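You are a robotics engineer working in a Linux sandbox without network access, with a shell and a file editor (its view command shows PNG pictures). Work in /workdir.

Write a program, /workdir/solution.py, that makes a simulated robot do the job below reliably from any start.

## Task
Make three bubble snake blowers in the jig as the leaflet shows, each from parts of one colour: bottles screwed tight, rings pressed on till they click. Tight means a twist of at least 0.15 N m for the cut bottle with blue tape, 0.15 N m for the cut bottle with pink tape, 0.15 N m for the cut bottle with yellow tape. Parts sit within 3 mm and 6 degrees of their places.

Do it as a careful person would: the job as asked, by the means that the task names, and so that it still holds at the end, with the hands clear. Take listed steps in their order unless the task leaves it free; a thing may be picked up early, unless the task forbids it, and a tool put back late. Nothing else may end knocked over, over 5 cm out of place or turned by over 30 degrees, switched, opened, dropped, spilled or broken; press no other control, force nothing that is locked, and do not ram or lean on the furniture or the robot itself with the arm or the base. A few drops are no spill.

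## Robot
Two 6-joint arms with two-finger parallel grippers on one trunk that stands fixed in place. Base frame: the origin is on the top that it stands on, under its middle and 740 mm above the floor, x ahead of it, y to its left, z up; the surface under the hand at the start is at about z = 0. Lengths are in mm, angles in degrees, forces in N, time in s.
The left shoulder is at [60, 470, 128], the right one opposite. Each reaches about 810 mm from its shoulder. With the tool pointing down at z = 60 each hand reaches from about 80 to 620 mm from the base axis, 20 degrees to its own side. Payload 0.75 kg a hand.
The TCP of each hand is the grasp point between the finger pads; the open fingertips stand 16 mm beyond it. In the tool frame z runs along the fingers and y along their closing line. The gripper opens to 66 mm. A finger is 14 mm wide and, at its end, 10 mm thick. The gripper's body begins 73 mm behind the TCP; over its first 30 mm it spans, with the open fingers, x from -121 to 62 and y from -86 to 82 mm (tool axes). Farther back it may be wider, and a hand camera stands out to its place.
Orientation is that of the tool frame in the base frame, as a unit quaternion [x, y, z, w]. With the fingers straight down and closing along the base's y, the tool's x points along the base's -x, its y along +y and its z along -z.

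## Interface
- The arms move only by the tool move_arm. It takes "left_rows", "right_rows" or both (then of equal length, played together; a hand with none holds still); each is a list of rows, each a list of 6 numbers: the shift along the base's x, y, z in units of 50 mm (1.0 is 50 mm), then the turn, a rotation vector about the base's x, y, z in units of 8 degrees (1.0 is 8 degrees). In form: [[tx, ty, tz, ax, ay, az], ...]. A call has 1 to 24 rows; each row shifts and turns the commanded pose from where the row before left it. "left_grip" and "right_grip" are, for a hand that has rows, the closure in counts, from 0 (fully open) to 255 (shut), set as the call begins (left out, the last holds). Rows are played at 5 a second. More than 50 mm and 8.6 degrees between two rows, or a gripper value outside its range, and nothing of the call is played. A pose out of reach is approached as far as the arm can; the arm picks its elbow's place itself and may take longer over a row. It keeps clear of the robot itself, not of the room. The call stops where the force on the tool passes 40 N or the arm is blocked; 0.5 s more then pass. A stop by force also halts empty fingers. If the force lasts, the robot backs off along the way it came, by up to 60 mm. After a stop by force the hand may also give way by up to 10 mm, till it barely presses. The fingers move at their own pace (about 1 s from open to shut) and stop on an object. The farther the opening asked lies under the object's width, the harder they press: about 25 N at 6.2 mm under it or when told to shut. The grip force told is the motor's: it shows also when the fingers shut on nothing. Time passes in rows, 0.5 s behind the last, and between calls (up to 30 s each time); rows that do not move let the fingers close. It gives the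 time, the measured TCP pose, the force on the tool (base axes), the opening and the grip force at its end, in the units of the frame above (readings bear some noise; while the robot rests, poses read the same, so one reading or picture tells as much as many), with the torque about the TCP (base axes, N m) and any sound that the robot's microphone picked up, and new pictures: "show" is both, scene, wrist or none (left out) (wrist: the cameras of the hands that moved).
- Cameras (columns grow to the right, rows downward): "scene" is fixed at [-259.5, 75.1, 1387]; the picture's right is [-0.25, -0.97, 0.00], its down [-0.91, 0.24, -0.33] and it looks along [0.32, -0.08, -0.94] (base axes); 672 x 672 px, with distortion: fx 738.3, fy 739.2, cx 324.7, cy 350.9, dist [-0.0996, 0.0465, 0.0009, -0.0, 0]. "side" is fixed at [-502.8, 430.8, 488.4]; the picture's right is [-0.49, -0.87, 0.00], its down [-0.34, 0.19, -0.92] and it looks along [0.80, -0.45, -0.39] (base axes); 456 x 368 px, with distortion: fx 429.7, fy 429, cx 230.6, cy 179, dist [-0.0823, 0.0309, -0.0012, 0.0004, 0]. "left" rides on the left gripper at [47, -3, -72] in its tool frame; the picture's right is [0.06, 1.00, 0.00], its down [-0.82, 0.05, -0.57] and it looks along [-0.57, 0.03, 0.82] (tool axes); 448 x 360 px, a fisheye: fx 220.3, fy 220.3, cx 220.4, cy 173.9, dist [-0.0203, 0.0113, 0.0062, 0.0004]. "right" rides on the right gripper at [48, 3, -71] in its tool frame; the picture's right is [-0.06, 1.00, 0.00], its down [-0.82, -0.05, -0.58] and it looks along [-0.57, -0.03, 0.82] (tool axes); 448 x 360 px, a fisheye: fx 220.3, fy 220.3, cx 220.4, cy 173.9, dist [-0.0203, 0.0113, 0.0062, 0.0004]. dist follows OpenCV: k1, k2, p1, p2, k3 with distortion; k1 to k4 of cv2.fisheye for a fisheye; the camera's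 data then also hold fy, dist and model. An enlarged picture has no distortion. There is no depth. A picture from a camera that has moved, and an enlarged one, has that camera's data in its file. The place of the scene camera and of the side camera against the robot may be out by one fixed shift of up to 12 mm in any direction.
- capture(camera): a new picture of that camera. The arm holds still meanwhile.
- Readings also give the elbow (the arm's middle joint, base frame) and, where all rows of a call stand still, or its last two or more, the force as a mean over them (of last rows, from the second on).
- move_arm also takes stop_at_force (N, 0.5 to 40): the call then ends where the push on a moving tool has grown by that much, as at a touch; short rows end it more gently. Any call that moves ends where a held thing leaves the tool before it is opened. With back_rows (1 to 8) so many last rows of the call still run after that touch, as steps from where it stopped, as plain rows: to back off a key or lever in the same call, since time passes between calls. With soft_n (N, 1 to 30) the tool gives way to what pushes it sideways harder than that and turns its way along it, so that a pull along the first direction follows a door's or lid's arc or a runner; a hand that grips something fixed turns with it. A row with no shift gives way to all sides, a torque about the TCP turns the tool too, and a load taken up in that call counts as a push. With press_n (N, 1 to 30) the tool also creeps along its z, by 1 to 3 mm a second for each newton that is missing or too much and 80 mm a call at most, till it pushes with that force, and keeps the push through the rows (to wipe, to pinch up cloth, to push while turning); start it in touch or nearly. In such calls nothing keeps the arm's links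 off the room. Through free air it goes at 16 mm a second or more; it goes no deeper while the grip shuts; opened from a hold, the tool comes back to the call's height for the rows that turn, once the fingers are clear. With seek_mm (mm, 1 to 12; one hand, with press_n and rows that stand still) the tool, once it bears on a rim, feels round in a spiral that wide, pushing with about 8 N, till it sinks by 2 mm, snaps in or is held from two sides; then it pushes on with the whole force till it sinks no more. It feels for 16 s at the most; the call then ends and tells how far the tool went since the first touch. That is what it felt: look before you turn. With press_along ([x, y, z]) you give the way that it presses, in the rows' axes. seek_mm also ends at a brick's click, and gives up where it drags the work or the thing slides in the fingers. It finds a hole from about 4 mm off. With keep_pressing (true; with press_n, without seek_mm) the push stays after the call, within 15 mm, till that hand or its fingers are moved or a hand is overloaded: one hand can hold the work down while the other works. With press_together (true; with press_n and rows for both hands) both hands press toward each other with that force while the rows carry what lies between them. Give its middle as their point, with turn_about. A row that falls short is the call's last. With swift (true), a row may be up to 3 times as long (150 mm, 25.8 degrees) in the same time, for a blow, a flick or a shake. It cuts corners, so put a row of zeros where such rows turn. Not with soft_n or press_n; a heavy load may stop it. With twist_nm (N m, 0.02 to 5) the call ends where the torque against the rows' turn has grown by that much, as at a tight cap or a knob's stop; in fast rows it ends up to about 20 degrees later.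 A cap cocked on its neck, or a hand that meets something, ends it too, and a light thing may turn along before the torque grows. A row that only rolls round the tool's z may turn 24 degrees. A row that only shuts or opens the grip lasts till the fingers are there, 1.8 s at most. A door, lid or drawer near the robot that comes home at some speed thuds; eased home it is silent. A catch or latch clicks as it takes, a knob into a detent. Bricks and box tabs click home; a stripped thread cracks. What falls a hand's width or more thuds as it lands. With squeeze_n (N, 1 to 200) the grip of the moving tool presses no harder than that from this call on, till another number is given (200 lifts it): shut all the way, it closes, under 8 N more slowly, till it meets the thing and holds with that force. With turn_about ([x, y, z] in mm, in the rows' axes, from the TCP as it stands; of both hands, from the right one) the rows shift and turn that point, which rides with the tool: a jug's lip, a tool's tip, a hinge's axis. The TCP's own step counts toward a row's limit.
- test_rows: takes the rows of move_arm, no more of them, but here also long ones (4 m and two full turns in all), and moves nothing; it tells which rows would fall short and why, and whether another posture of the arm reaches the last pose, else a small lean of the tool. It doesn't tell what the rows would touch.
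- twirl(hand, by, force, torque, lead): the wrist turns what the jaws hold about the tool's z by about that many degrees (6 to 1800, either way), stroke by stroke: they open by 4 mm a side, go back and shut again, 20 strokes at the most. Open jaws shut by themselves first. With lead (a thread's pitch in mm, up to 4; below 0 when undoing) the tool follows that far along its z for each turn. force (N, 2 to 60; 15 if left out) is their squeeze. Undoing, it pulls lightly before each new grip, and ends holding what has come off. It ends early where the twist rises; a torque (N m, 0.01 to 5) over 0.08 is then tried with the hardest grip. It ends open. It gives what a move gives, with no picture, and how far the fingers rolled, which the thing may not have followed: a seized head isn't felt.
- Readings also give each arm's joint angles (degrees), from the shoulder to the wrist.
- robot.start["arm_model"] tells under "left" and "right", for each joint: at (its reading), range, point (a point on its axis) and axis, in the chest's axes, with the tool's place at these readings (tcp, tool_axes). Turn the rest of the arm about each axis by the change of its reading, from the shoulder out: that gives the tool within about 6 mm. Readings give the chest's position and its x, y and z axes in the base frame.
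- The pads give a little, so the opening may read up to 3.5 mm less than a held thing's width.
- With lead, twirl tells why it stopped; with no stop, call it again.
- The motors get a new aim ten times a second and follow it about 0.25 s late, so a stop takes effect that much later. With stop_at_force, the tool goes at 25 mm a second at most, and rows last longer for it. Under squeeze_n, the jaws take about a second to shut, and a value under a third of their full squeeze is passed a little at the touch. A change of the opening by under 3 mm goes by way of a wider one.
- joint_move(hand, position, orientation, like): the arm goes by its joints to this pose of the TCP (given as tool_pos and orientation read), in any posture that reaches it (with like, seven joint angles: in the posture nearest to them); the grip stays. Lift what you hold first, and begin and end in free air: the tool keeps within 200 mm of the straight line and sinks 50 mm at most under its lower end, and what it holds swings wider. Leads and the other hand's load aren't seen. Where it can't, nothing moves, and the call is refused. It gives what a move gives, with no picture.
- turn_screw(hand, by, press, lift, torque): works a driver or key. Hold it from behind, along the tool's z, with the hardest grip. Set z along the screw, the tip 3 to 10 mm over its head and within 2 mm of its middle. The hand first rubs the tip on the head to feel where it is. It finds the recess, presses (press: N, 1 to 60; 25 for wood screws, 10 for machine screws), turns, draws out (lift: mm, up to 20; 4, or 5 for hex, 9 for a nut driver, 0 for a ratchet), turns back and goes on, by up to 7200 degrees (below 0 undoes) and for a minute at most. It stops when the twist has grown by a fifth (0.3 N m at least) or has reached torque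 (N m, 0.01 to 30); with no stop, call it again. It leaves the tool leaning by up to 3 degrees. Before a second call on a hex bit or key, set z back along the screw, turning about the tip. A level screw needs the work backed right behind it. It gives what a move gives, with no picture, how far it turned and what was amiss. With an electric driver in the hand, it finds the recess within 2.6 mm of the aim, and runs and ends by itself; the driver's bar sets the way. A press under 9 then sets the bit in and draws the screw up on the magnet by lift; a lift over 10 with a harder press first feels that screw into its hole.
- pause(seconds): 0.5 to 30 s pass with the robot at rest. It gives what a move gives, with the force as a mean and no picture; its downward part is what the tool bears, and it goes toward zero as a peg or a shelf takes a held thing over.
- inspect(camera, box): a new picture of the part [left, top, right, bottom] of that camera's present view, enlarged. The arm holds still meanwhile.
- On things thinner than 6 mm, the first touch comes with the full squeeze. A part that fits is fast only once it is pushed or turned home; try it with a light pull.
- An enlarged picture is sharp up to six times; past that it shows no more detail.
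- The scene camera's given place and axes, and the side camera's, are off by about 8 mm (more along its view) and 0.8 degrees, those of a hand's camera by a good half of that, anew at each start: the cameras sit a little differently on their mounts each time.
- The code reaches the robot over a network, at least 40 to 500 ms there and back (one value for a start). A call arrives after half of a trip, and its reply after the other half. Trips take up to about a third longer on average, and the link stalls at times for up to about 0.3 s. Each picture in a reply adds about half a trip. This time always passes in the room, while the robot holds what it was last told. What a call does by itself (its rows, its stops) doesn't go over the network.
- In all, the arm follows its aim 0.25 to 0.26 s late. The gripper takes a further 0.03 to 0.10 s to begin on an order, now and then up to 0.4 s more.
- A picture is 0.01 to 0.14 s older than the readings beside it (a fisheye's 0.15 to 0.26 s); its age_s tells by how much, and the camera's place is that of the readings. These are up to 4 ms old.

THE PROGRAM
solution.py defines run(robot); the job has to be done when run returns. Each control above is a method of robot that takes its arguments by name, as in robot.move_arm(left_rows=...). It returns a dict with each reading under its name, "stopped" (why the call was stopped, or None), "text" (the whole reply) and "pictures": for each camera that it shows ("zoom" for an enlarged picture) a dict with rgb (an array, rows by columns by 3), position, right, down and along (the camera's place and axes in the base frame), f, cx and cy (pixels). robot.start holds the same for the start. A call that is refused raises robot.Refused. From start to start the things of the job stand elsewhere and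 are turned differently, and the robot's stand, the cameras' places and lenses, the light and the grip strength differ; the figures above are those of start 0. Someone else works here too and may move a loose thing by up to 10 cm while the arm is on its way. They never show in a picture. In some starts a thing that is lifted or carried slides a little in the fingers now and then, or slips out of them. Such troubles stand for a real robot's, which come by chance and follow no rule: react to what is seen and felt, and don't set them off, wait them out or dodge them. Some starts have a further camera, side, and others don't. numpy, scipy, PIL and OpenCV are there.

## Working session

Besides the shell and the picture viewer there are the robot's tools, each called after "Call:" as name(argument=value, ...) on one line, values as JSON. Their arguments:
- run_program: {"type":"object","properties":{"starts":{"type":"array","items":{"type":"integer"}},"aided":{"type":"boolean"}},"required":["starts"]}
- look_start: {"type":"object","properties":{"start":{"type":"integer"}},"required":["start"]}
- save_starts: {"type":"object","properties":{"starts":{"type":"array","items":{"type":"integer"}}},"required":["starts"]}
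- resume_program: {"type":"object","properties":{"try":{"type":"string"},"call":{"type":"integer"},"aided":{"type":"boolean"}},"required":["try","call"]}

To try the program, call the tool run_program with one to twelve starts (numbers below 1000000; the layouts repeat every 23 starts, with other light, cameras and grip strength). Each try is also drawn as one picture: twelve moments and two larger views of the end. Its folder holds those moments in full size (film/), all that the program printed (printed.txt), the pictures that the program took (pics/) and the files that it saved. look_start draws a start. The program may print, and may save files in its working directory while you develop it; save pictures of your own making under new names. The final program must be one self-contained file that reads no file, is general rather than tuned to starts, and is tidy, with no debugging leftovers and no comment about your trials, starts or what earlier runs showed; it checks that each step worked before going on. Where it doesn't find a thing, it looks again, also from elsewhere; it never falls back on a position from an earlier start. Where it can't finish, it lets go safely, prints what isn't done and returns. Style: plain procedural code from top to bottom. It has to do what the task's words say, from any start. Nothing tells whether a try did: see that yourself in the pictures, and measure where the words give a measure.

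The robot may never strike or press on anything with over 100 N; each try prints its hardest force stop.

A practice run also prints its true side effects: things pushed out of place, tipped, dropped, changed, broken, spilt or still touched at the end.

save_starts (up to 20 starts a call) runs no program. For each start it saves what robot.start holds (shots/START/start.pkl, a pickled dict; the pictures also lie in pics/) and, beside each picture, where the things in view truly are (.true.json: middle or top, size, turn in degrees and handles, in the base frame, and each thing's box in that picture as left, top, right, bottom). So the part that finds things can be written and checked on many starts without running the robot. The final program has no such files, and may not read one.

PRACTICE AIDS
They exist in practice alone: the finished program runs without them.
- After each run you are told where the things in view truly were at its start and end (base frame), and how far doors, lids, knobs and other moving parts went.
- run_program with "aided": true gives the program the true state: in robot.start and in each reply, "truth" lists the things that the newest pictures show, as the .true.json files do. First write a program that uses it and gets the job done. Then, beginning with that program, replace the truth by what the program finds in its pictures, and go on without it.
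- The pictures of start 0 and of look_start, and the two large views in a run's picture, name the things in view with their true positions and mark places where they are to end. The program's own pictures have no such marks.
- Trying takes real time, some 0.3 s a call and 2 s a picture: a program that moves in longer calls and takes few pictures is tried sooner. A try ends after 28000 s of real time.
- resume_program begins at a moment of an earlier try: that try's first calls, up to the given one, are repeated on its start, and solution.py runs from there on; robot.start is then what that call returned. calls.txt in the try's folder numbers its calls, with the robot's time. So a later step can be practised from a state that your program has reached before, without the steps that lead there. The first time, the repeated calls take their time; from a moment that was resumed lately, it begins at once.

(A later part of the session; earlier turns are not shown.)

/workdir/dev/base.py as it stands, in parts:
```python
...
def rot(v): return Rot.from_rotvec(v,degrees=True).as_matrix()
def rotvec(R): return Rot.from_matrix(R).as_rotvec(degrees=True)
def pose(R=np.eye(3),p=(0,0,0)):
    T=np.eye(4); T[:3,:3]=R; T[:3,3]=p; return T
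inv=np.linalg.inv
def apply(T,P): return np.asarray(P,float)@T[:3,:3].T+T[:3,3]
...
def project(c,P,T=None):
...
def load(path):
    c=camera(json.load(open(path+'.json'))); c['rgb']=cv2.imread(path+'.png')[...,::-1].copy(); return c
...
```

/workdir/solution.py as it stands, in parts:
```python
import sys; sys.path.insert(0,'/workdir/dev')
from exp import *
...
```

View /workdir/tmp/a.png

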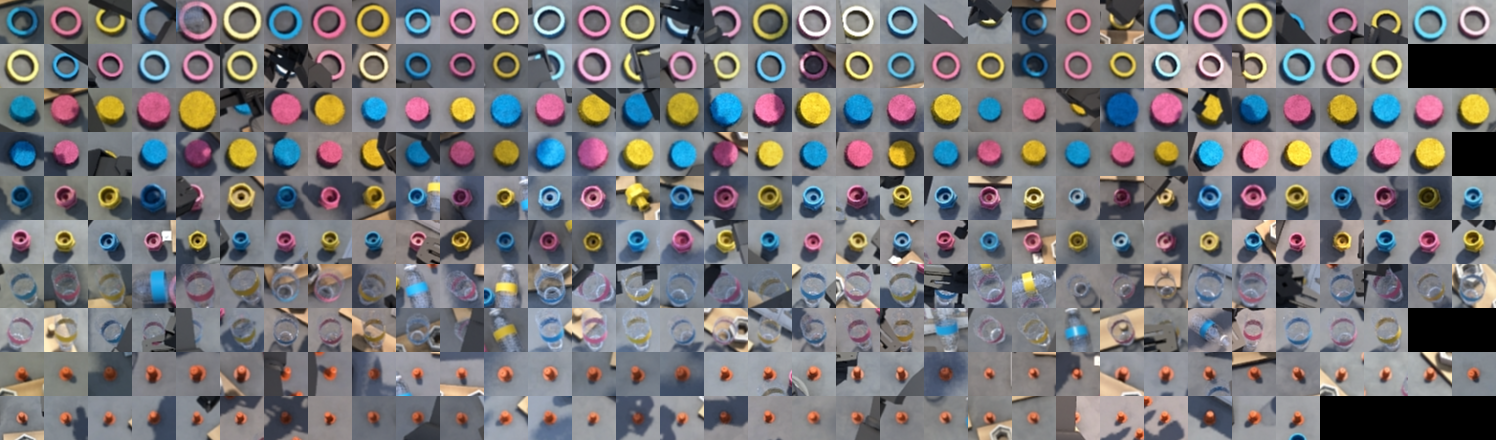

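```bash
cd /workdir
cat > dev/vis.py <<'EOF'
from base import *
def unit(v): 
    v=np.asarray(v,float); return v/(np.linalg.norm(v,axis=-1,keepdims=True)+1e-12)
def tube(z0,z1,r0,r1=None,bore=0.,sides=0,at=(0,0),long=1.):
    return dict(z0=z0,z1=z1,r0=r0,r1=r0 if r1 is None else r1,bore=bore,sides=sides,at=np.array([at[0],at[1],0.]),long=long)
def _span(s,radius,O,D,z0,z1):
    """Where the rays O+t*D enter and leave a prism."""
    n=s['sides'] or 20
    a=np.arange(n)*2*np.pi/n
    N=np.vstack([np.c_[np.cos(a)/s['long'],np.sin(a),0*a],[[0,0,1],[0,0,-1]]])
    d=np.r_[np.full(n,radius*(1 if s['sides'] else .99)),z1,-z0]
    den=D@N.T; den[np.abs(den)<1e-9]=1e-9
    t=(d-N@(O-s['at']))/den
    return np.where(den<0,t,-np.inf).max(1),np.where(den>0,t,np.inf).min(1)
def first_hit(shape,eye,P,shrink=0.):
    """For the rays from eye through P: where they first meet the shape (1 is at P)."""
    D=P-eye; best=np.full(len(P),np.inf)
    for s in shape:
        a,b=_span(s,min(s['r0'],s['r1'])-shrink,eye,D,s['z0']-.01,s['z1']+.01)
        if s['bore']:
            c,d=_span(s,s['bore']*1.01+shrink,eye,D,s['z0']-1,s['z1']+1)
            a=np.where((c<=a)&(a<d),d,a)
        best=np.minimum(best,np.where((a<b)&(b>0),a,np.inf))
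    return best
def rim(s,z,r,step):
    if s['sides']:
        n=s['sides']; a=(np.arange(n+1)-.5)*2*np.pi/n
        C=np.c_[np.cos(a)*s['long'],np.sin(a),0*a]*r/np.cos(np.pi/n)+s['at']+[0,0,z]
        return lines(C[:-1],C[1:],step)
    a=np.linspace(0,2*np.pi,int(2*np.pi*r/step)+4,endpoint=False)
    return np.c_[r*np.cos(a),r*np.sin(a),z+0*a]+s['at'],np.c_[-np.sin(a),np.cos(a),0*a]
def lines(A,B,step):
    P,D=[np.zeros((0,3))],[np.zeros((0,3))]
    for a,b in zip(A,B):
        n=int(np.linalg.norm(b-a)/step); t=(np.arange(n)[:,None]+1)/(n+1)
        P.append(a+t*(b-a)); D.append(np.tile(unit(b-a),(n,1)))
    return np.vstack(P),np.vstack(D)
def all_edges(shape,eye,step):
    out=[]
    for s in shape:
        out+=[rim(s,s['z0'],s['r0'],step),rim(s,s['z1'],s['r1'],step)]
        if s['bore']: out+=[rim(s,s['z0'],s['bore'],step),rim(s,s['z1'],s['bore'],step)]
        e=eye-s['at']
        if s['sides']:
            a=(np.arange(s['sides'])+.5)*2*np.pi/s['sides']; k=1/np.cos(np.pi/s['sides'])
        else:
            slope=(s['r1']-s['r0'])/(s['z1']-s['z0'])
            c=(s['r0']+slope*(e[2]-s['z0']))/(np.hypot(e[0],e[1])+1e-9); k=1
            a=np.arctan2(e[1],e[0])+np.array([-1,1])*np.arccos(c) if abs(c)<1 else np.zeros(0)
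        U=np.c_[np.cos(a)*s['long'],np.sin(a),0*a]*k
        out.append(lines(U*s['r0']+s['at']+[0,0,s['z0']],U*s['r1']+s['at']+[0,0,s['z1']],step))
    return np.vstack([o[0] for o in out]),np.vstack([o[1] for o in out])
def visible_edges(shape,eye,step):
    """Points, normals (across the view; outward on the outline), and whether on the outline."""
    P,D=all_edges(shape,eye,step)
    dist=np.linalg.norm(P-eye,axis=1)
    N=unit(np.cross(D,P-eye))
    ta,tb=first_hit(shape,eye,P+.6*N),first_hit(shape,eye,P-.6*N)
    front=(np.maximum(ta,tb)-1)*dist>-1.5
    hidden=(first_hit(shape,eye,P,.3)-1)*dist<-2.5
    keep=front&~hidden
    outline=np.isinf(ta)!=np.isinf(tb)
    N=np.where((np.isinf(tb)&outline)[:,None],-N,N)
    return P[keep],N[keep],outline[keep]
HUES={'blue':(200,14),'pink':(-23,17),'yellow':(49,11),'orange':(16,9),'wood':(33,11)}
def likeness(c,colour):
    if colour not in c:
        rgb=cv2.GaussianBlur(c['rgb'].astype(np.float32)/255,(0,0),.6)
        h,s,v=cv2.split(cv2.cvtColor(rgb,cv2.COLOR_RGB2HSV))
        hue,wide=HUES[colour]
        c[colour]=(s*v/(v+.06)*np.exp(-(((h-hue+180)%360-180)/wide)**4/2)).astype(np.float32)
    return c[colour]
def sample(img,uv):
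    uv=np.asarray(uv,np.float32); s=uv.shape[:-1]; uv=uv.reshape(len(uv),-1,2)
    return cv2.remap(img,uv[...,0],uv[...,1],cv2.INTER_LINEAR,borderMode=cv2.BORDER_REPLICATE).reshape(s+img.shape[2:])
def nudge(T,d,mid):
    """Shift T by d[:3] and turn it by d[3:] (degrees, base axes) about the point mid."""
    R=rot(d[3:]); return pose(R@T[:3,:3],R@(T[:3,3]-mid)+mid+d[:3])
def responses(c,uv,n,s,colour,outline):
    h=s[1]-s[0]; blur=max(.6,.7*h)
    key=('blur',round(blur,1))
    if key not in c: c[key]=cv2.GaussianBlur(c['rgb'].astype(np.float32),(0,0),blur)
    G=uv[:,None]+n[:,None]*s[None,:,None]; w=max(.7,.7*h); o=n[:,None]*w
    a,b=sample(c[key],G+o),sample(c[key],G-o)
    d=a-b; lum=d.mean(-1,keepdims=True)
    E=np.sqrt(lum[...,0]**2+2*((d-lum)**2).sum(-1))/np.sqrt((a+b).mean(-1)/2+20)
    peak=(E>=np.roll(E,1,1))&(E>np.roll(E,-1,1)); peak[:,[0,-1]]=False
    l,r=np.roll(E,1,1),np.roll(E,-1,1)
    at=s+h*np.clip((l-r)/(2*(l+r-2*E)-1e-9),-.5,.5)
    E=E**2/(E**2+1.)*peak
    if colour:
        L=likeness(c,colour); o=n[:,None]*max(2.,1.5*h)
        a,b=sample(L,G+o),sample(L,G-o)
        E*=np.where(outline[:,None],np.clip((b-a)/(b+.15)*1.6,.03,1),.5*np.clip(np.minimum(a,b)/.2,0,1))
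    return E,at
def fit(c,shape,T0,spread,colour=None,reach=6.,start=None,hide=None,fine=.5):
    """Fit the shape's edges to the picture. spread: prior covariance about T0. reach in mm."""
    mid0=np.array([0,0,(min(s['z0'] for s in shape)+max(s['z1'] for s in shape))/2])
    T=T0 if start is None else start
    prior=inv(spread if np.ndim(spread)==2 else np.diag(np.square(spread)))
    scale=c['f']/np.linalg.norm(apply(T,mid0)-c['T'][:3,3])
    size=max(s['r0']*s['long'] for s in shape)
    sig=reach*scale/2; levels=[]
    while sig>fine*1.3: levels.append(sig); sig/=1.6
    for sig in levels+[fine,fine]:
        P,N,outline=visible_edges(shape,apply(inv(T),c['T'][:3,3]),max(size/50,min(size/8,2.5/scale)))
        X=apply(T,P); uv=project(c,X)
        H,W=c['rgb'].shape[:2]
        ok=(uv>2).all(1)&(uv<[W-3,H-3]).all(1)&((X-c['T'][:3,3])@c['T'][:3,2]>10)
        if hide: ok&=~hide(X,uv)
        if ok.sum()<12: return T,dict(score=0,n=0)
        X,uv,N,outline=X[ok],uv[ok],N[ok]@T[:3,:3].T,outline[ok]
        G=np.stack([project(c,X+.05*e)-uv for e in np.eye(3)],-1)/.05
        tang=unit(np.einsum('nij,nj->ni',G,np.cross(N,unit(X-c['T'][:3,3]))))
        n=tang[:,::-1]*[1,-1]; n*=np.sign(np.einsum('ni,nij,nj->n',n,G,N))[:,None]
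        mid=apply(T,mid0); g=np.einsum('ni,nij->nj',n,G)
        J=np.c_[g,np.cross(X-mid,g)*np.pi/180]
        s=np.arange(-12,13)*max(.5,sig/4)
        E,at=responses(c,uv,n,s,colour,outline)
        off=np.r_[mid-apply(T0,mid0),rotvec(T[:3,:3]@T0[:3,:3].T)]
        d=np.zeros(6)
        for _ in range(6):
            e=at-(J@d)[:,None]
            Wt=E*np.exp(-e**2/(2*(1.5*sig)**2)); tot=Wt.sum(1)
            w=tot/(tot+.15)*np.where(outline|(colour is None),1,.5); m=(Wt*at).sum(1)/(tot+1e-9)
            A=J.T*w/(sig**2*6)
            d=np.linalg.solve(A@J+prior,A@m-prior@off)
        T=nudge(T,d,mid)
    return T,dict(score=float(np.minimum(tot,1)[outline].mean()) if outline.any() else 0,n=len(uv),uv=uv+n*(J@d)[:,None],w=w,res=m-J@d,cov=inv(A@J+prior),X=apply(inv(T),X),outline=outline,g=g,J=J,nrm=n,info=A@J)
def draw(c,infos,box=None,k=1):
    im=c['rgb']; x0=y0=0
    if box is not None: x0,y0,x1,y1=box; im=im[y0:y1,x0:x1]
    im=cv2.resize(im,None,fx=k,fy=k,interpolation=cv2.INTER_CUBIC)
    for i in infos:
        if not i.get('n'): continue
        for p,w in zip((i['uv']-[x0,y0]+.5)*k-.5,i['w']):
            cv2.circle(im,(int(p[0]*4),int(p[1]*4)),3,(0,255,0) if w>.25 else (255,0,0),-1,cv2.LINE_AA,2)
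    return im
def shapes(p):
    return {
 'mouthpiece':[tube(0,p['m_fz'],p['m_fr']),tube(p['m_fz'],p['m_cz'],p['m_fr'],p['m_sr']),tube(p['m_cz'],p['m_h0'],p['m_sr']),tube(p['m_h0'],p['m_h1'],p['m_hr'],sides=6),tube(p['m_h1'],p['m_top'],p['m_r'],bore=p['m_b'])],
 'valve':[tube(0,p['v_fz'],p['v_fr']),tube(p['v_fz'],p['v_z'],p['v_r0'],p['v_r']),tube(p['v_z'],p['v_top'],p['v_r'],p['v_rt'])],
 'hood':[tube(0,p['h_top'],p['h_r0'],p['h_r1'])],
 'ring':[tube(0,p['r_z'],p['r_r'],bore=p['r_b0']),tube(p['r_z'],p['r_top'],p['r_r'],bore=p['r_b'])],
 'tape':[tube(p['t_0'],p['t_1'],p['t_r'],bore=p['t_r']-.6)],
 'jig':[tube(0,p['j_z'],p['j_w'],sides=4,long=p['j_l']/p['j_w'])][:1]}
EOF
python3 - <<'EOF'
import sys; sys.path.insert(0,'/workdir/dev')
from vis import *
# top views of the jig, rectified at the height of the socket tops
c=load('runs/004_start0/pics/006_zoom')
out=[]
for z in (40,):
    y=np.arange(130,-230,-.25); x=np.arange(380,230,-.25)
    G=np.stack(np.broadcast_arrays(x[:,None],y[None],z+0*y[None]),-1)
    im=sample(c['rgb'],project(c,G))
    for xx in range(240,380,20):
        cv2.putText(im,str(xx),(0,int((380-xx)*4)+4),0,.4,(255,255,0))
        for yy in range(-220,130,20):
            cv2.circle(im,(int((130-yy)*4),int((380-xx)*4)),1,(255,0,0),-1); cv2.putText(im,str(yy),(int((130-yy)*4)-10,10),0,.4,(255,255,0))
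    out.append(im)
cv2.imwrite('tmp/a.png',np.vstack(out)[...,::-1])
EOF
```

```text
(no output)
```

View /workdir/tmp/a.png

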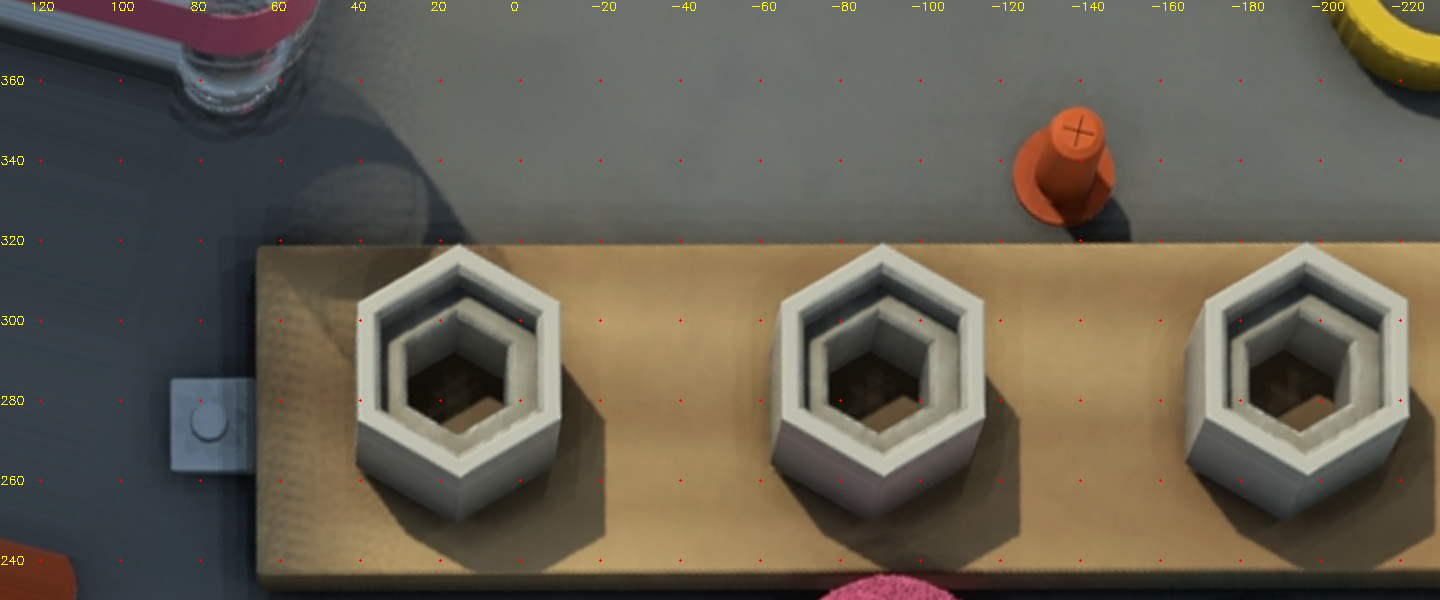

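```bash
cd /workdir; cat > dev/shapefit.py <<'EOF'
import sys,glob; sys.path.insert(0,'/workdir/dev')
from vis import *
from scipy.spatial import cKDTree
np.set_printoptions(precision=2,suppress=True,linewidth=200)
P0=dict(m_fz=1,m_fr=11,m_cz=5,m_sr=8,m_h0=20,m_h1=30,m_hr=19,m_top=44,m_r=17.5,m_b=15,
 v_fz=2,v_fr=13,v_r0=7.5,v_r=7.5,v_z=24,v_top=26,v_rt=6,h_top=22,h_r0=27.5,h_r1=27.5,r_z=11,r_top=14,r_r=29.5,r_b0=27,r_b=22,t_0=58,t_1=78,t_r=24,
 j_z=12,j_w=41.5,j_l=157,j_p=105,j_r=25,j_top=40,j_b=19.7,j_lz=32,j_lb=12.5)
def shp(p,k):
    if k!='jig': return shapes(p)[k]
    s=[tube(0,p['j_z'],p['j_w'],sides=4,long=p['j_l']/p['j_w'])]
    for x in (-p['j_p'],0,p['j_p']): s+=[tube(p['j_z'],p['j_lz'],p['j_r'],bore=p['j_lb'],sides=6,at=(x,0)),tube(p['j_lz'],p['j_top'],p['j_r'],bore=p['j_b'],sides=6,at=(x,0))]
    return s
def dark(c):
    m=(cv2.GaussianBlur(c['rgb'].max(2),(0,0),1)<42).astype(np.uint8)
    m=cv2.dilate(cv2.morphologyEx(m,cv2.MORPH_OPEN,np.ones((7,7))),np.ones((7,7))).astype(np.float32)
    return lambda X,uv: sample(m,uv)>.3
def multi(c,s,T0,col,spread,reach,shift=12):
    best=None
    for dx,dy in [(0,0),(1,0),(-1,0),(0,1),(0,-1),(2,0),(-2,0)]:
        T=T0.copy(); T[:3,3]+=c['T'][:3,:2]@[dx*shift,dy*shift]
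        T,i=fit(c,s,T0,spread,col,reach,start=T,hide=dark(c))
        if best is None or i['score']>best[1]['score']: best=T,i
    return best
def joint(items,p,free,spread,its=3):
    for it in range(its):
        H=np.eye(len(free))/9.; g=np.array([(P0[k]-p[k])/9. for k in free])
        for itx in items:
            c,k,col=itx['c'],itx['k'],itx['col']
            T,i=fit(c,shp(p,k),itx['T0'],spread,col,1.5,start=itx['T'],hide=dark(c)); itx['T'],itx['i']=T,i
            if not i['n']: continue
            eye=apply(inv(T),c['T'][:3,3]); A=all_edges(shp(p,k),eye,.31)[0]; idx=cKDTree(A).query(i['X'])[1]
            Js=np.zeros((len(idx),len(free)))
            for j,f in enumerate(free):
                B=all_edges(shp({**p,f:p[f]+1e-6},k),eye,.31)[0]
                if len(B)==len(A): Js[:,j]=np.einsum('ni,ni->n',i['g'],((B-A)[idx]/1e-6)@T[:3,:3].T)
            w=i['w']/1.5; J=i['J']; Hp=(J.T*w)@J+np.diag(1/np.square(spread)); C=(Js.T*w)@J
            H+=(Js.T*w)@Js-C@inv(Hp)@C.T; g+=(Js.T*w)@i['res']
        d=np.linalg.solve(H,g)
        for f,x in zip(free,d): p[f]+=x
    print({f:round(p[f],2) for f in free}, np.sqrt(np.diag(inv(H))))
if __name__=='__main__':
    p=dict(P0); sp=[20,20,20,4,4,4]
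    items=[]
    for f in ['004_start0/pics/006_zoom','005_start0/pics/050_right','005_start0/pics/051_zoom','006_start0/pics/002_right','006_start0/pics/027_right','006_start0/pics/030_right','006_start0/pics/033_right','006_start0/pics/035_right','007_start0/pics/026_left','007_start0/pics/029_zoom','007_start0/pics/034_zoom','007_start0/pics/028_left']:
        c=load('/workdir/runs/'+f); T0=pose(rot([0,0,90]),[306,-100,0])
        T,i=multi(c,shp(p,'jig'),T0,None,sp if c['position'][2]<400 else [20,20,10,1,1,1],10)
        print(f,T[:3,3],rotvec(T[:3,:3]@T0[:3,:3].T),round(i['score'],2))
        items.append(dict(c=c,k='jig',col=None,T0=T0,T=T))
    joint(items,p,[k for k in p if k[0]=='j' and k!='j_p'],np.array(sp),5)
    for x in items: print(x['T'][:3,3],rotvec(x['T'][:3,:3]@T0[:3,:3].T),round(x['i']['score'],2))
    ims=[cv2.resize(draw(x['c'],[x['i']]),(448,400)) for x in items]
    cv2.imwrite('/workdir/tmp/a.png',np.vstack([np.hstack(ims[i:i+4]) for i in (0,4,8)])[...,::-1])
EOF
time python3 dev/shapefit.py
```

```text
004_start0/pics/006_zoom [284.08 -88.73  12.93] [0.51 0.33 0.39] 0.72
005_start0/pics/050_right [ 308.86 -109.29   -3.66] [-1.88  0.    5.09] 0.76
005_start0/pics/051_zoom [ 308.92 -109.17   -2.28] [-1.84 -0.04  5.14] 0.8
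006_start0/pics/002_right [ 298.97 -101.85  -12.3 ] [-2.17  0.07  5.46] 0.67
006_start0/pics/027_right [ 296.3  -108.23   -4.92] [-2.45  0.87  6.94] 0.75
006_start0/pics/030_right [301.62 -99.38  -6.66] [-2.6  -4.47  5.21] 0.8
006_start0/pics/033_right [ 309.19 -103.74   -4.03] [ 1.45 -1.4   5.83] 0.58
006_start0/pics/035_right [ 288.79 -104.34  -12.53] [-1.77 -0.9   5.58] 0.57
007_start0/pics/026_left [ 314.36 -118.97   -8.02] [ 1.15 -3.49 -0.22] 0.65
007_start0/pics/029_zoom [ 302.53 -102.71   -0.16] [ 1.63 -0.7  -0.77] 0.32
007_start0/pics/034_zoom [296.76 -82.15  15.45] [0.98 0.24 1.88] 0.42
007_start0/pics/028_left [ 295.26 -104.58    4.87] [ 0.3  -2.47 -2.72] 0.59
{'j_z': np.float64(10.72), 'j_w': np.float64(41.75), 'j_l': np.float64(156.79), 'j_r': np.float64(25.11), 'j_top': np.float64(39.61), 'j_b': np.float64(19.67), 'j_lz': np.float64(31.39), 'j_lb': np.float64(12.78)} [0.18 0.03 0.07 0.02 0.19 0.03 0.19 0.05]
[284.77 -89.01  12.12] [0.24 0.35 0.26] 0.71
[ 308.86 -109.26   -3.26] [-1.85  0.05  5.11] 0.79
[ 308.96 -109.27   -1.82] [-2.22 -0.03  5.16] 0.82
[ 299.19 -101.78  -12.01] [-2.1  -0.13  5.48] 0.67
[ 296.46 -108.07   -4.72] [-2.33  0.66  6.98] 0.75
[301.84 -99.4   -6.81] [-2.86 -4.78  5.14] 0.78
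[ 309.26 -102.36   -4.19] [ 0.56 -1.64  5.79] 0.54
[ 289.03 -104.03  -12.33] [-1.74 -1.2   5.65] 0.58
[ 313.19 -114.65   -3.28] [ 2.88 -5.12 -0.12] 0.55
[ 302.3  -105.36    2.2 ] [ 0.31 -1.33 -1.67] 0.4
[310.14 -90.6    8.92] [ 0.32 -0.17  0.75] 0.57
[ 295.93 -106.17    5.01] [ 0.07 -2.54 -2.85] 0.62
real	0m51.518s
user	0m51.397s
sys	0m0.392s
```

View /workdir/tmp/a.png

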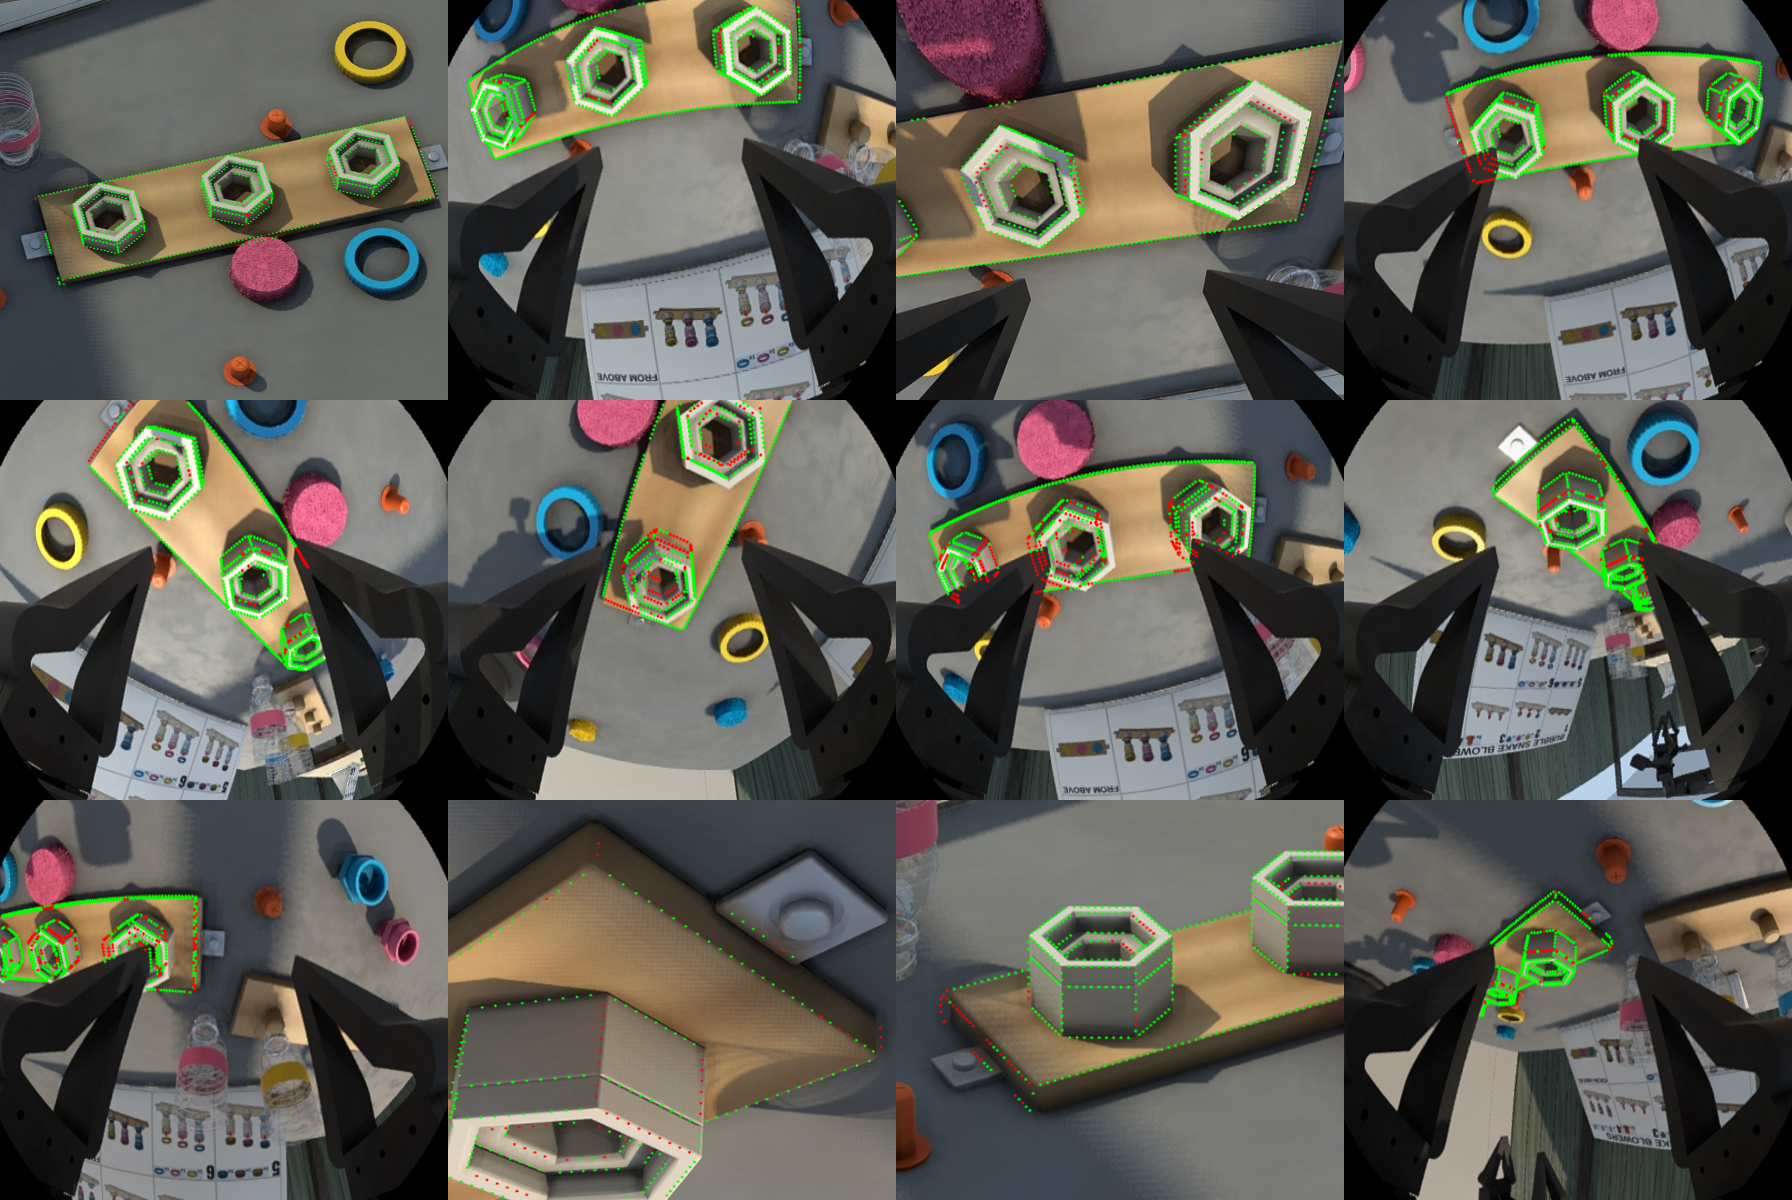

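```bash
cd /workdir; cat > dev/vis.py <<'EOF'
from base import *
from scipy.spatial import ConvexHull
def unit(v): 
    v=np.asarray(v,float); return v/(np.linalg.norm(v,axis=-1,keepdims=True)+1e-12)
def tube(z0,z1,r0,r1=None,bore=0.,sides=0,x=0.,colour=None):
    s=dict(z0=z0,z1=z1,r0=r0,r1=r0 if r1 is None else r1,bore=bore,sides=sides,at=np.array([x,0,0.]),colour=colour)
    if sides:
        a=(np.arange(sides)+.5)*2*np.pi/sides; U=np.c_[np.cos(a),np.sin(a),0*a]/np.cos(np.pi/sides)
        s.update(block(U*r0+[x,0,z0],U*s['r1']+[x,0,z1],colour))
        if bore: s['hole']=block(U*bore+[x,0,z0],U*bore+[x,0,z1],colour)
    return s
def block(A,B,colour=None):
    A,B=np.array(A,float),np.array(B,float)
    return dict(A=A,B=B,planes=np.unique(ConvexHull(np.vstack([A,B])).equations.round(6),axis=0),colour=colour,z0=A[0,2],z1=B[0,2])
def quad(x0,x1,y0,y1,z): return [[x0,y0,z],[x1,y0,z],[x1,y1,z],[x0,y1,z]]
def cross_block(planes,O,D,grow):
    den=D@planes[:,:3].T; den[np.abs(den)<1e-9]=1e-9
    t=(grow-planes[:,3]-planes[:,:3]@O)/den
    return np.where(den<0,t,-np.inf).max(1),np.where(den>0,t,np.inf).min(1)
def cross_round(s,r,O,D,grow):
    o=O-s['at']; a=D[:,0]**2+D[:,1]**2+1e-9; b=(D[:,:2]@o[:2])/a
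    q=b*b-(o[:2]@o[:2]-(r+grow)**2)/a; w=np.where(q>0,np.sqrt(np.abs(q)),-1e6)
    dz=np.where(np.abs(D[:,2])<1e-9,1e-9,D[:,2]); t0,t1=(s['z0']-grow-o[2])/dz,(s['z1']+grow-o[2])/dz
    return np.maximum(-b-w,np.minimum(t0,t1)),np.minimum(-b+w,np.maximum(t0,t1))
def first_hit(shape,eye,P,grow=0.):
    """For the rays from eye through P: where they first meet the shape (1 is at P), and which solid."""
    D=P-eye; hits=[]
    for s in shape:
        if 'planes' in s:
            a,b=cross_block(s['planes'],eye,D,grow)
            if 'hole' in s: c,d=cross_block(s['hole']['planes'],eye,D,abs(grow)+.01)
        else:
            a,b=cross_round(s,min(s['r0'],s['r1']),eye,D,grow)
            if s['bore']: c,d=cross_round(s,s['bore'],eye,D,abs(grow)+.01)
        if s.get('bore'): a=np.where((c<=a)&(a<d),d,a)
        hits.append(np.where((a<b)&(b>0),a,np.inf))
    hits=np.array(hits); t=hits.min(0)
    return t,np.where(np.isinf(t),-1,hits.argmin(0))
def circle(at,z,r,step):
    a=np.linspace(0,2*np.pi,int(2*np.pi*r/step)+4,endpoint=False)
    return np.c_[r*np.cos(a),r*np.sin(a),z+0*a]+at,np.c_[-np.sin(a),np.cos(a),0*a]
def lines(A,B,step):
    n=(np.linalg.norm(B-A,axis=1)/step).astype(int); i=np.repeat(np.arange(len(A)),n)
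    t=(np.arange(len(i))-np.repeat(np.cumsum(n)-n,n)+1)/(n[i]+1)
    return A[i]+t[:,None]*(B-A)[i],unit(B-A)[i]
def all_edges(shape,eye,step):
    out=[]
    for s in shape:
        if 'planes' in s:
            for b in [s]+([s['hole']] if 'hole' in s else []):
                out+=[lines(V,np.roll(V,1,0),step) for V in (b['A'],b['B'])]
            out.append(lines(s['A'],s['B'],step)); continue
        out+=[circle(s['at'],s['z0'],s['r0'],step),circle(s['at'],s['z1'],s['r1'],step)]
        if s['bore']: out+=[circle(s['at'],z,s['bore'],step) for z in (s['z0'],s['z1'])]
        e=eye-s['at']; slope=(s['r1']-s['r0'])/(s['z1']-s['z0'])
        c=(s['r0']+slope*(e[2]-s['z0']))/(np.hypot(e[0],e[1])+1e-9)
        if abs(c)<1:
            a=np.arctan2(e[1],e[0])+np.array([-1,1])*np.arccos(c); U=np.c_[np.cos(a),np.sin(a),0*a]
            out.append(lines(U*s['r0']+s['at']+[0,0,s['z0']],U*s['r1']+s['at']+[0,0,s['z1']],step))
    return np.vstack([o[0] for o in out]),np.vstack([o[1] for o in out])
def visible_edges(shape,eye,step):
    """Edge points, their normals across the view, the colours on both sides, and which side is a top face."""
    P,D=all_edges(shape,eye,step)
    dist=np.linalg.norm(P-eye,axis=1)
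    keep=(first_hit(shape,eye,P,-.3)[0]-1)*dist>-2.5
    P,D,dist=P[keep],D[keep],dist[keep]
    N=unit(np.cross(D,P-eye)); depth,colours,top=[],[],[]
    names=np.array([s['colour'] for s in shape]+['']); tops=np.array([s['z1'] for s in shape]+[1e9])
    for Q in (P+.6*N,P-.6*N):
        t,i=first_hit(shape,eye,Q); t=np.minimum(t,9)
        depth.append((t-1)*dist); colours.append(names[i]); top.append((np.abs(eye[2]+t*(Q[:,2]-eye[2])-tops[i])<.02)&(np.abs(depth[-1])<4))
    keep=(np.maximum(*depth)>-1.5)
    flat=(colours[0]==colours[1])&(top[0]==top[1])&(np.abs(D[:,2])<.5)&(np.abs(depth[0]-depth[1])<3)
    keep&=~flat&((colours[0]!='')|(colours[1]!=''))
    return P[keep],N[keep],np.stack(colours,1)[keep],(top[0]*1.-top[1])[keep]
HUES={'blue':(200,14),'pink':(-23,17),'yellow':(49,11),'orange':(16,9),'wood':(33,11)}
def likeness(c,colour):
    if colour not in c:
        rgb=cv2.GaussianBlur(c['rgb'].astype(np.float32)/255,(0,0),.6)
        h,s,v=cv2.split(cv2.cvtColor(rgb,cv2.COLOR_RGB2HSV))
        if colour=='black': c[colour]=np.clip(.45-v,0,1)*2; return c[colour]
        hue,wide=HUES[colour]
        c[colour]=(s*v/(v+.06)*np.exp(-(((h-hue+180)%360-180)/wide)**4/2)).astype(np.float32)
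    return c[colour]
def sample(img,uv):
    uv=np.asarray(uv,np.float32); s=uv.shape[:-1]; uv=uv.reshape(len(uv),-1,2)
    return cv2.remap(img,uv[...,0],uv[...,1],cv2.INTER_LINEAR,borderMode=cv2.BORDER_REPLICATE).reshape(s+img.shape[2:])
def nudge(T,d,mid):
    """Shift T by d[:3] and turn it by d[3:] (degrees, base axes) about the point mid."""
    R=rot(d[3:]); return pose(R@T[:3,:3],R@(T[:3,3]-mid)+mid+d[:3])
def responses(c,uv,n,s,colours,top):
    h=s[1]-s[0]; blur=round(min(2.,max(.6,.6*h)),1)
    if blur not in c: c[blur]=cv2.GaussianBlur(c['rgb'].astype(np.float32),(0,0),blur)
    G=uv[:,None]+n[:,None]*s[None,:,None]; o=n[:,None]*max(.7,.7*h)
    a,b=sample(c[blur],G+o),sample(c[blur],G-o)
    d=a-b; lum=d.mean(-1)
    E=np.sqrt(lum**2+2*((d-lum[...,None])**2).sum(-1))/np.sqrt((a+b).mean(-1)/2+20)
    l,r=np.roll(E,1,1),np.roll(E,-1,1); peak=(E>=l)&(E>r); peak[:,[0,-1]]=False
    at=s+h*np.clip((l-r)/(2*(l+r-2*E)-1e-9),-.5,.5)
    E=E**2/(E**2+1.)*peak
    border=(colours[:,0]!=colours[:,1])&np.isin(colours,list(HUES)+['black']).any(1)
    gate=np.where(border[:,None],0,np.where(top[:,None]*lum>0,1,np.where(top[:,None]==0,.3,.12)))
    o=n[:,None]*max(1.8,1.3*h)
    for colour in set(colours.ravel())-{'','white'}:
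        a,b=(sample(likeness(c,colour),G+k*o) for k in (1,-1))
        A,B=(colours==colour).T[:,:,None]
        gate=np.where(A&B,gate*.6*np.clip(np.minimum(a,b)/.15,0,1),np.maximum(gate,(A^B)*np.clip((A*2-1)*(a-b)/(np.maximum(a,b)+.12)*1.7,.02,1)))
    return E*gate,at,border
def bounds(shape):
    V=np.vstack([np.vstack([s['A'],s['B']]) if 'A' in s else [s['at']+[-s['r0'],-s['r0'],s['z0']],s['at']+[s['r0'],s['r0'],s['z1']]] for s in shape])
    return (V.min(0)+V.max(0))/2,np.ptp(V,axis=0).max()/2
def fit(c,shape,T0,spread,reach=6.,start=None,hide=None,fine=.5):
    """Fit the shape's edges to the picture. spread: prior about T0. reach in mm."""
    mid0,size=bounds(shape); eye=c['T'][:3,3]
    T=T0 if start is None else start
    prior=inv(spread if np.ndim(spread)==2 else np.diag(np.square(spread)))
    scale=c['f']/np.linalg.norm(apply(T,mid0)-eye)
    sig=reach*scale/2; levels=[]; seen=None
    while sig>fine*1.3: levels.append(sig); sig/=1.6
    for sig in levels+[fine,fine]:
        e=apply(inv(T),eye)
        if seen is None or np.linalg.norm(e-seen)>.03*np.linalg.norm(e):
            edges=visible_edges(shape,e,np.clip(2.5/scale,size/50,size/8)); seen=e
        X=apply(T,edges[0]); uv=project(c,X)
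        H,W=c['rgb'].shape[:2]
        ok=(uv>2).all(1)&(uv<[W-3,H-3]).all(1)&((X-eye)@c['T'][:3,2]>10)
        if hide and ok.any(): ok[ok]=~hide(X[ok],uv[ok])
        if ok.sum()<12: return T,dict(score=0,n=0)
        X,uv,N,colours,top=X[ok],uv[ok],edges[1][ok]@T[:3,:3].T,edges[2][ok],edges[3][ok]
        G=np.stack([project(c,X+.05*e)-uv for e in np.eye(3)],-1)/.05
        tang=unit(np.einsum('nij,nj->ni',G,np.cross(N,unit(X-eye))))
        n=tang[:,::-1]*[1,-1]; n*=np.sign(np.einsum('ni,nij,nj->n',n,G,N))[:,None]
        mid=apply(T,mid0); g=np.einsum('ni,nij->nj',n,G)
        J=np.c_[g,np.cross(X-mid,g)*np.pi/180]
        s=np.arange(-12,13)*max(.5,sig/4)
        E,at,border=responses(c,uv,n,s,colours,top)
        off=np.r_[mid-apply(T0,mid0),rotvec(T[:3,:3]@T0[:3,:3].T)]
        d=np.zeros(6)
        for _ in range(6):
            e=at-(J@d)[:,None]
            Wt=E*np.exp(-e**2/(2*(1.5*sig)**2)); tot=Wt.sum(1)
            w=tot/(tot+.25); m=(Wt*at).sum(1)/(tot+1e-9)
            A=J.T*w/(sig**2*6)
            d=np.linalg.solve(A@J+prior,A@m-prior@off)
        T=nudge(T,d,mid)
    return T,dict(score=float(np.minimum(tot,1)[border].mean()) if border.any() else 0,n=len(uv),uv=uv+n*(J@d)[:,None],w=w,res=m-J@d,cov=inv(A@J+prior),X=edges[0][ok],g=g,J=J,nrm=n,info=A@J)
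def draw(c,infos,box=None,k=1):
    im=c['rgb']; x0=y0=0
    if box is not None: x0,y0,x1,y1=box; im=im[y0:y1,x0:x1]
    im=cv2.resize(im,None,fx=k,fy=k,interpolation=cv2.INTER_CUBIC)
    for i in infos:
        if not i.get('n'): continue
        for p,w in zip((i['uv']-[x0,y0]+.5)*k-.5,i['w']):
            cv2.circle(im,(int(p[0]*4),int(p[1]*4)),3,(0,255,0) if w>.25 else (255,0,0),-1,cv2.LINE_AA,2)
    return im
EOF
cat > dev/shapefit.py <<'EOF'
import sys,glob; sys.path.insert(0,'/workdir/dev')
from vis import *
from scipy.spatial import cKDTree
np.set_printoptions(precision=2,suppress=True,linewidth=200)
P0=dict(m_fz=1,m_fr=11,m_cz=5,m_sr=8,m_h0=20,m_h1=30,m_hr=19,m_top=44,m_r=17.5,m_b=15,
 v_fz=2,v_fr=13,v_r=7.5,v_z=24,v_top=26,v_rt=6,h_top=22,h_r0=27.5,h_r1=27.5,r_z=11,r_top=14,r_r=29.5,r_b0=27,r_b=22,t_0=58,t_1=78,t_r=24,
 j_z=12,j_w=41.5,j_l=155,j_p=105,j_r=25,j_top=40,j_b=19.7,j_lz=32,j_lb=12.5, f_x=5,f_y=0.,f_t=1.5,f_z=16,f_x2=17,f_y2=2,f_t2=15,w=66)
def shp(p,k,c=None):
    if k=='mouthpiece': return [tube(0,p['m_fz'],p['m_fr'],colour=c),tube(p['m_fz'],p['m_cz'],p['m_fr'],p['m_sr'],colour=c),tube(p['m_cz'],p['m_h0'],p['m_sr'],colour=c),tube(p['m_h0'],p['m_h1'],p['m_hr'],sides=6,colour=c),tube(p['m_h1'],p['m_top'],p['m_r'],bore=p['m_b'],colour=c)]
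    if k=='valve': return [tube(0,p['v_fz'],p['v_fr'],colour=c),tube(p['v_fz'],p['v_z'],p['v_r'],colour=c),tube(p['v_z'],p['v_top'],p['v_r'],p['v_rt'],colour=c)]
    if k=='hood': return [tube(0,p['h_top'],p['h_r0'],p['h_r1'],colour=c)]
    if k=='ring': return [tube(0,p['r_z'],p['r_r'],bore=p['r_b0'],colour=c),tube(p['r_z'],p['r_top'],p['r_r'],bore=p['r_b'],colour=c)]
    if k=='tape': return [tube(p['t_0'],p['t_1'],p['t_r'],bore=p['t_r']-.6,colour=c)]
    if k=='fingers':
        w=c/2
        return [block(quad(-p['f_x2'],p['f_x2'],s*(w+p['f_y2']),s*(w+p['f_t2']),-22),quad(-p['f_x'],p['f_x'],s*(w+p['f_y']),s*(w+p['f_t']),p['f_z']),'black') for s in (1,-1)]
    s=[block(quad(-p['j_l'],p['j_l'],-p['j_w'],p['j_w'],0),quad(-p['j_l'],p['j_l'],-p['j_w'],p['j_w'],p['j_z']),'wood')]
    for x in (-p['j_p'],0,p['j_p']): s+=[tube(p['j_z'],p['j_lz'],p['j_r'],bore=p['j_lb'],sides=6,x=x,colour='white'),tube(p['j_lz'],p['j_top'],p['j_r'],bore=p['j_b'],sides=6,x=x,colour='white')]
    return s
def dark(c):
    m=(cv2.GaussianBlur(c['rgb'].max(2),(0,0),1)<42).astype(np.uint8)
    m=cv2.dilate(cv2.morphologyEx(m,cv2.MORPH_OPEN,np.ones((7,7))),np.ones((7,7))).astype(np.float32)
    return lambda X,uv: sample(m,uv)>.3
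def multi(c,s,T0,spread,reach,shift=12,hide=None):
    best=None
    for dx,dy in [(0,0),(1,0),(-1,0),(0,1),(0,-1)]:
        T=T0.copy(); T[:3,3]+=c['T'][:3,:2]@[dx*shift,dy*shift]
        T,i=fit(c,s,T0,spread,reach,start=T,hide=hide or dark(c))
        if best is None or i['score']>best[1]['score']: best=T,i
    return best
def joint(items,p,free,its=3):
    for it in range(its):
        H=np.eye(len(free))/9.; g=np.array([(P0[k]-p[k])/9. for k in free])
        for itx in items:
            c,k,col,spread=itx['c'],itx['k'],itx['col'],itx['sp']
            T,i=fit(c,shp(p,k,col),itx['T0'],spread,1.5,start=itx['T'],hide=itx.get('hide') or dark(c)); itx['T'],itx['i']=T,i
            if not i['n']: continue
            eye=apply(inv(T),c['T'][:3,3]); A=all_edges(shp(p,k,col),eye,.317)[0]; idx=cKDTree(A).query(i['X'])[1]
            Js=np.zeros((len(idx),len(free)))
            for j,f in enumerate(free):
                B=all_edges(shp({**p,f:p[f]+1e-6},k,col),eye,.317)[0]
                if len(B)==len(A): Js[:,j]=np.einsum('ni,ni->n',i['g'],((B-A)[idx]/1e-6)@T[:3,:3].T)
            w=i['w']/1.5; J=i['J']; Pr=np.diag(1/np.square(spread)); Hp=(J.T*w)@J+Pr; C=(Js.T*w)@J
            H+=(Js.T*w)@Js-C@inv(Hp)@C.T; g+=(Js.T*w)@i['res']
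        d=np.linalg.solve(H,g)
        for f,x in zip(free,d): p[f]+=x
    print({f:round(float(p[f]),2) for f in free}, np.sqrt(np.diag(inv(H))))
def sheet(items,cols=6,w=300,h=260,crop=True):
    ims=[]
    for x in items:
        c=x['c']; box=None
        if crop and x['i']['n']:
            lo,hi=x['i']['uv'].min(0),x['i']['uv'].max(0); m=(lo+hi)/2; r=(hi-lo).max()*.6
            box=[max(0,int(m[0]-r)),max(0,int(m[1]-r)),int(m[0]+r),int(m[1]+r)]
        ims.append(cv2.resize(draw(c,[x['i']],box,w/(2*r) if box else 1),(w,h)))
    ims+=[ims[0]*0]*(-len(ims)%cols)
    cv2.imwrite('/workdir/tmp/a.png',np.vstack([np.hstack(ims[i:i+cols]) for i in range(0,len(ims),cols)])[...,::-1])
if __name__=='__main__':
    p=dict(P0); sp=np.array([20,20,20,4,4,4.])
    items=[]
    for f in ['004_start0/pics/006_zoom','005_start0/pics/050_right','005_start0/pics/051_zoom','006_start0/pics/002_right','006_start0/pics/027_right','006_start0/pics/030_right','006_start0/pics/033_right','006_start0/pics/035_right','007_start0/pics/026_left','007_start0/pics/029_zoom','007_start0/pics/034_zoom','007_start0/pics/028_left']:
        c=load('/workdir/runs/'+f); T0=pose(rot([0,0,90]),[306,-100,0])
        s=sp if c['position'][2]<400 else np.array([20,20,10,1,1,1.])
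        T,i=multi(c,shp(p,'jig'),T0,s,12)
        items.append(dict(c=c,k='jig',col=None,T0=T0,T=T,sp=s))
    joint(items,p,[k for k in p if k[0]=='j' and k!='j_p'],5)
    for x in items: print(x['T'][:3,3],rotvec(x['T'][:3,:3]@T0[:3,:3].T),round(x['i']['score'],2))
    sheet(items,4,340,290)
EOF
time python3 dev/shapefit.py
```

```text
{'j_z': 9.84, 'j_w': 41.78, 'j_l': 154.86, 'j_r': 25.11, 'j_top': 39.06, 'j_b': 19.85, 'j_lz': 30.46, 'j_lb': 12.81} [0.26 0.04 0.07 0.02 0.27 0.03 0.27 0.05]
[285.14 -89.25  12.08] [-0.14  0.36  0.11] 0.74
[ 308.9  -109.24   -2.59] [-2.05  0.    5.1 ] 0.76
[ 308.95 -109.21   -1.06] [-2.2   0.02  5.15] 0.78
[ 299.36 -101.65  -11.48] [-2.02 -0.17  5.46] 0.65
[ 296.55 -107.83   -4.32] [-2.24  0.55  6.98] 0.69
[ 301.94 -103.87   -3.79] [-2.05  0.12  5.2 ] 0.75
[308.57 -95.48  -2.13] [-2.19 -0.58  5.57] 0.62
[ 288.75 -106.18  -10.67] [-2.02 -1.16  5.61] 0.44
[ 310.99 -107.57    0.65] [ 0.32 -0.91 -0.5 ] 0.44
[ 300.77 -102.94    4.76] [-0.06 -1.49 -1.69] 0.31
[316.1  -94.26   6.32] [ 0.05 -0.41  0.27] 0.38
[ 295.46 -105.17    6.05] [ 0.04 -2.73 -2.92] 0.52
real	0m18.246s
user	0m17.729s
sys	0m0.480s
```

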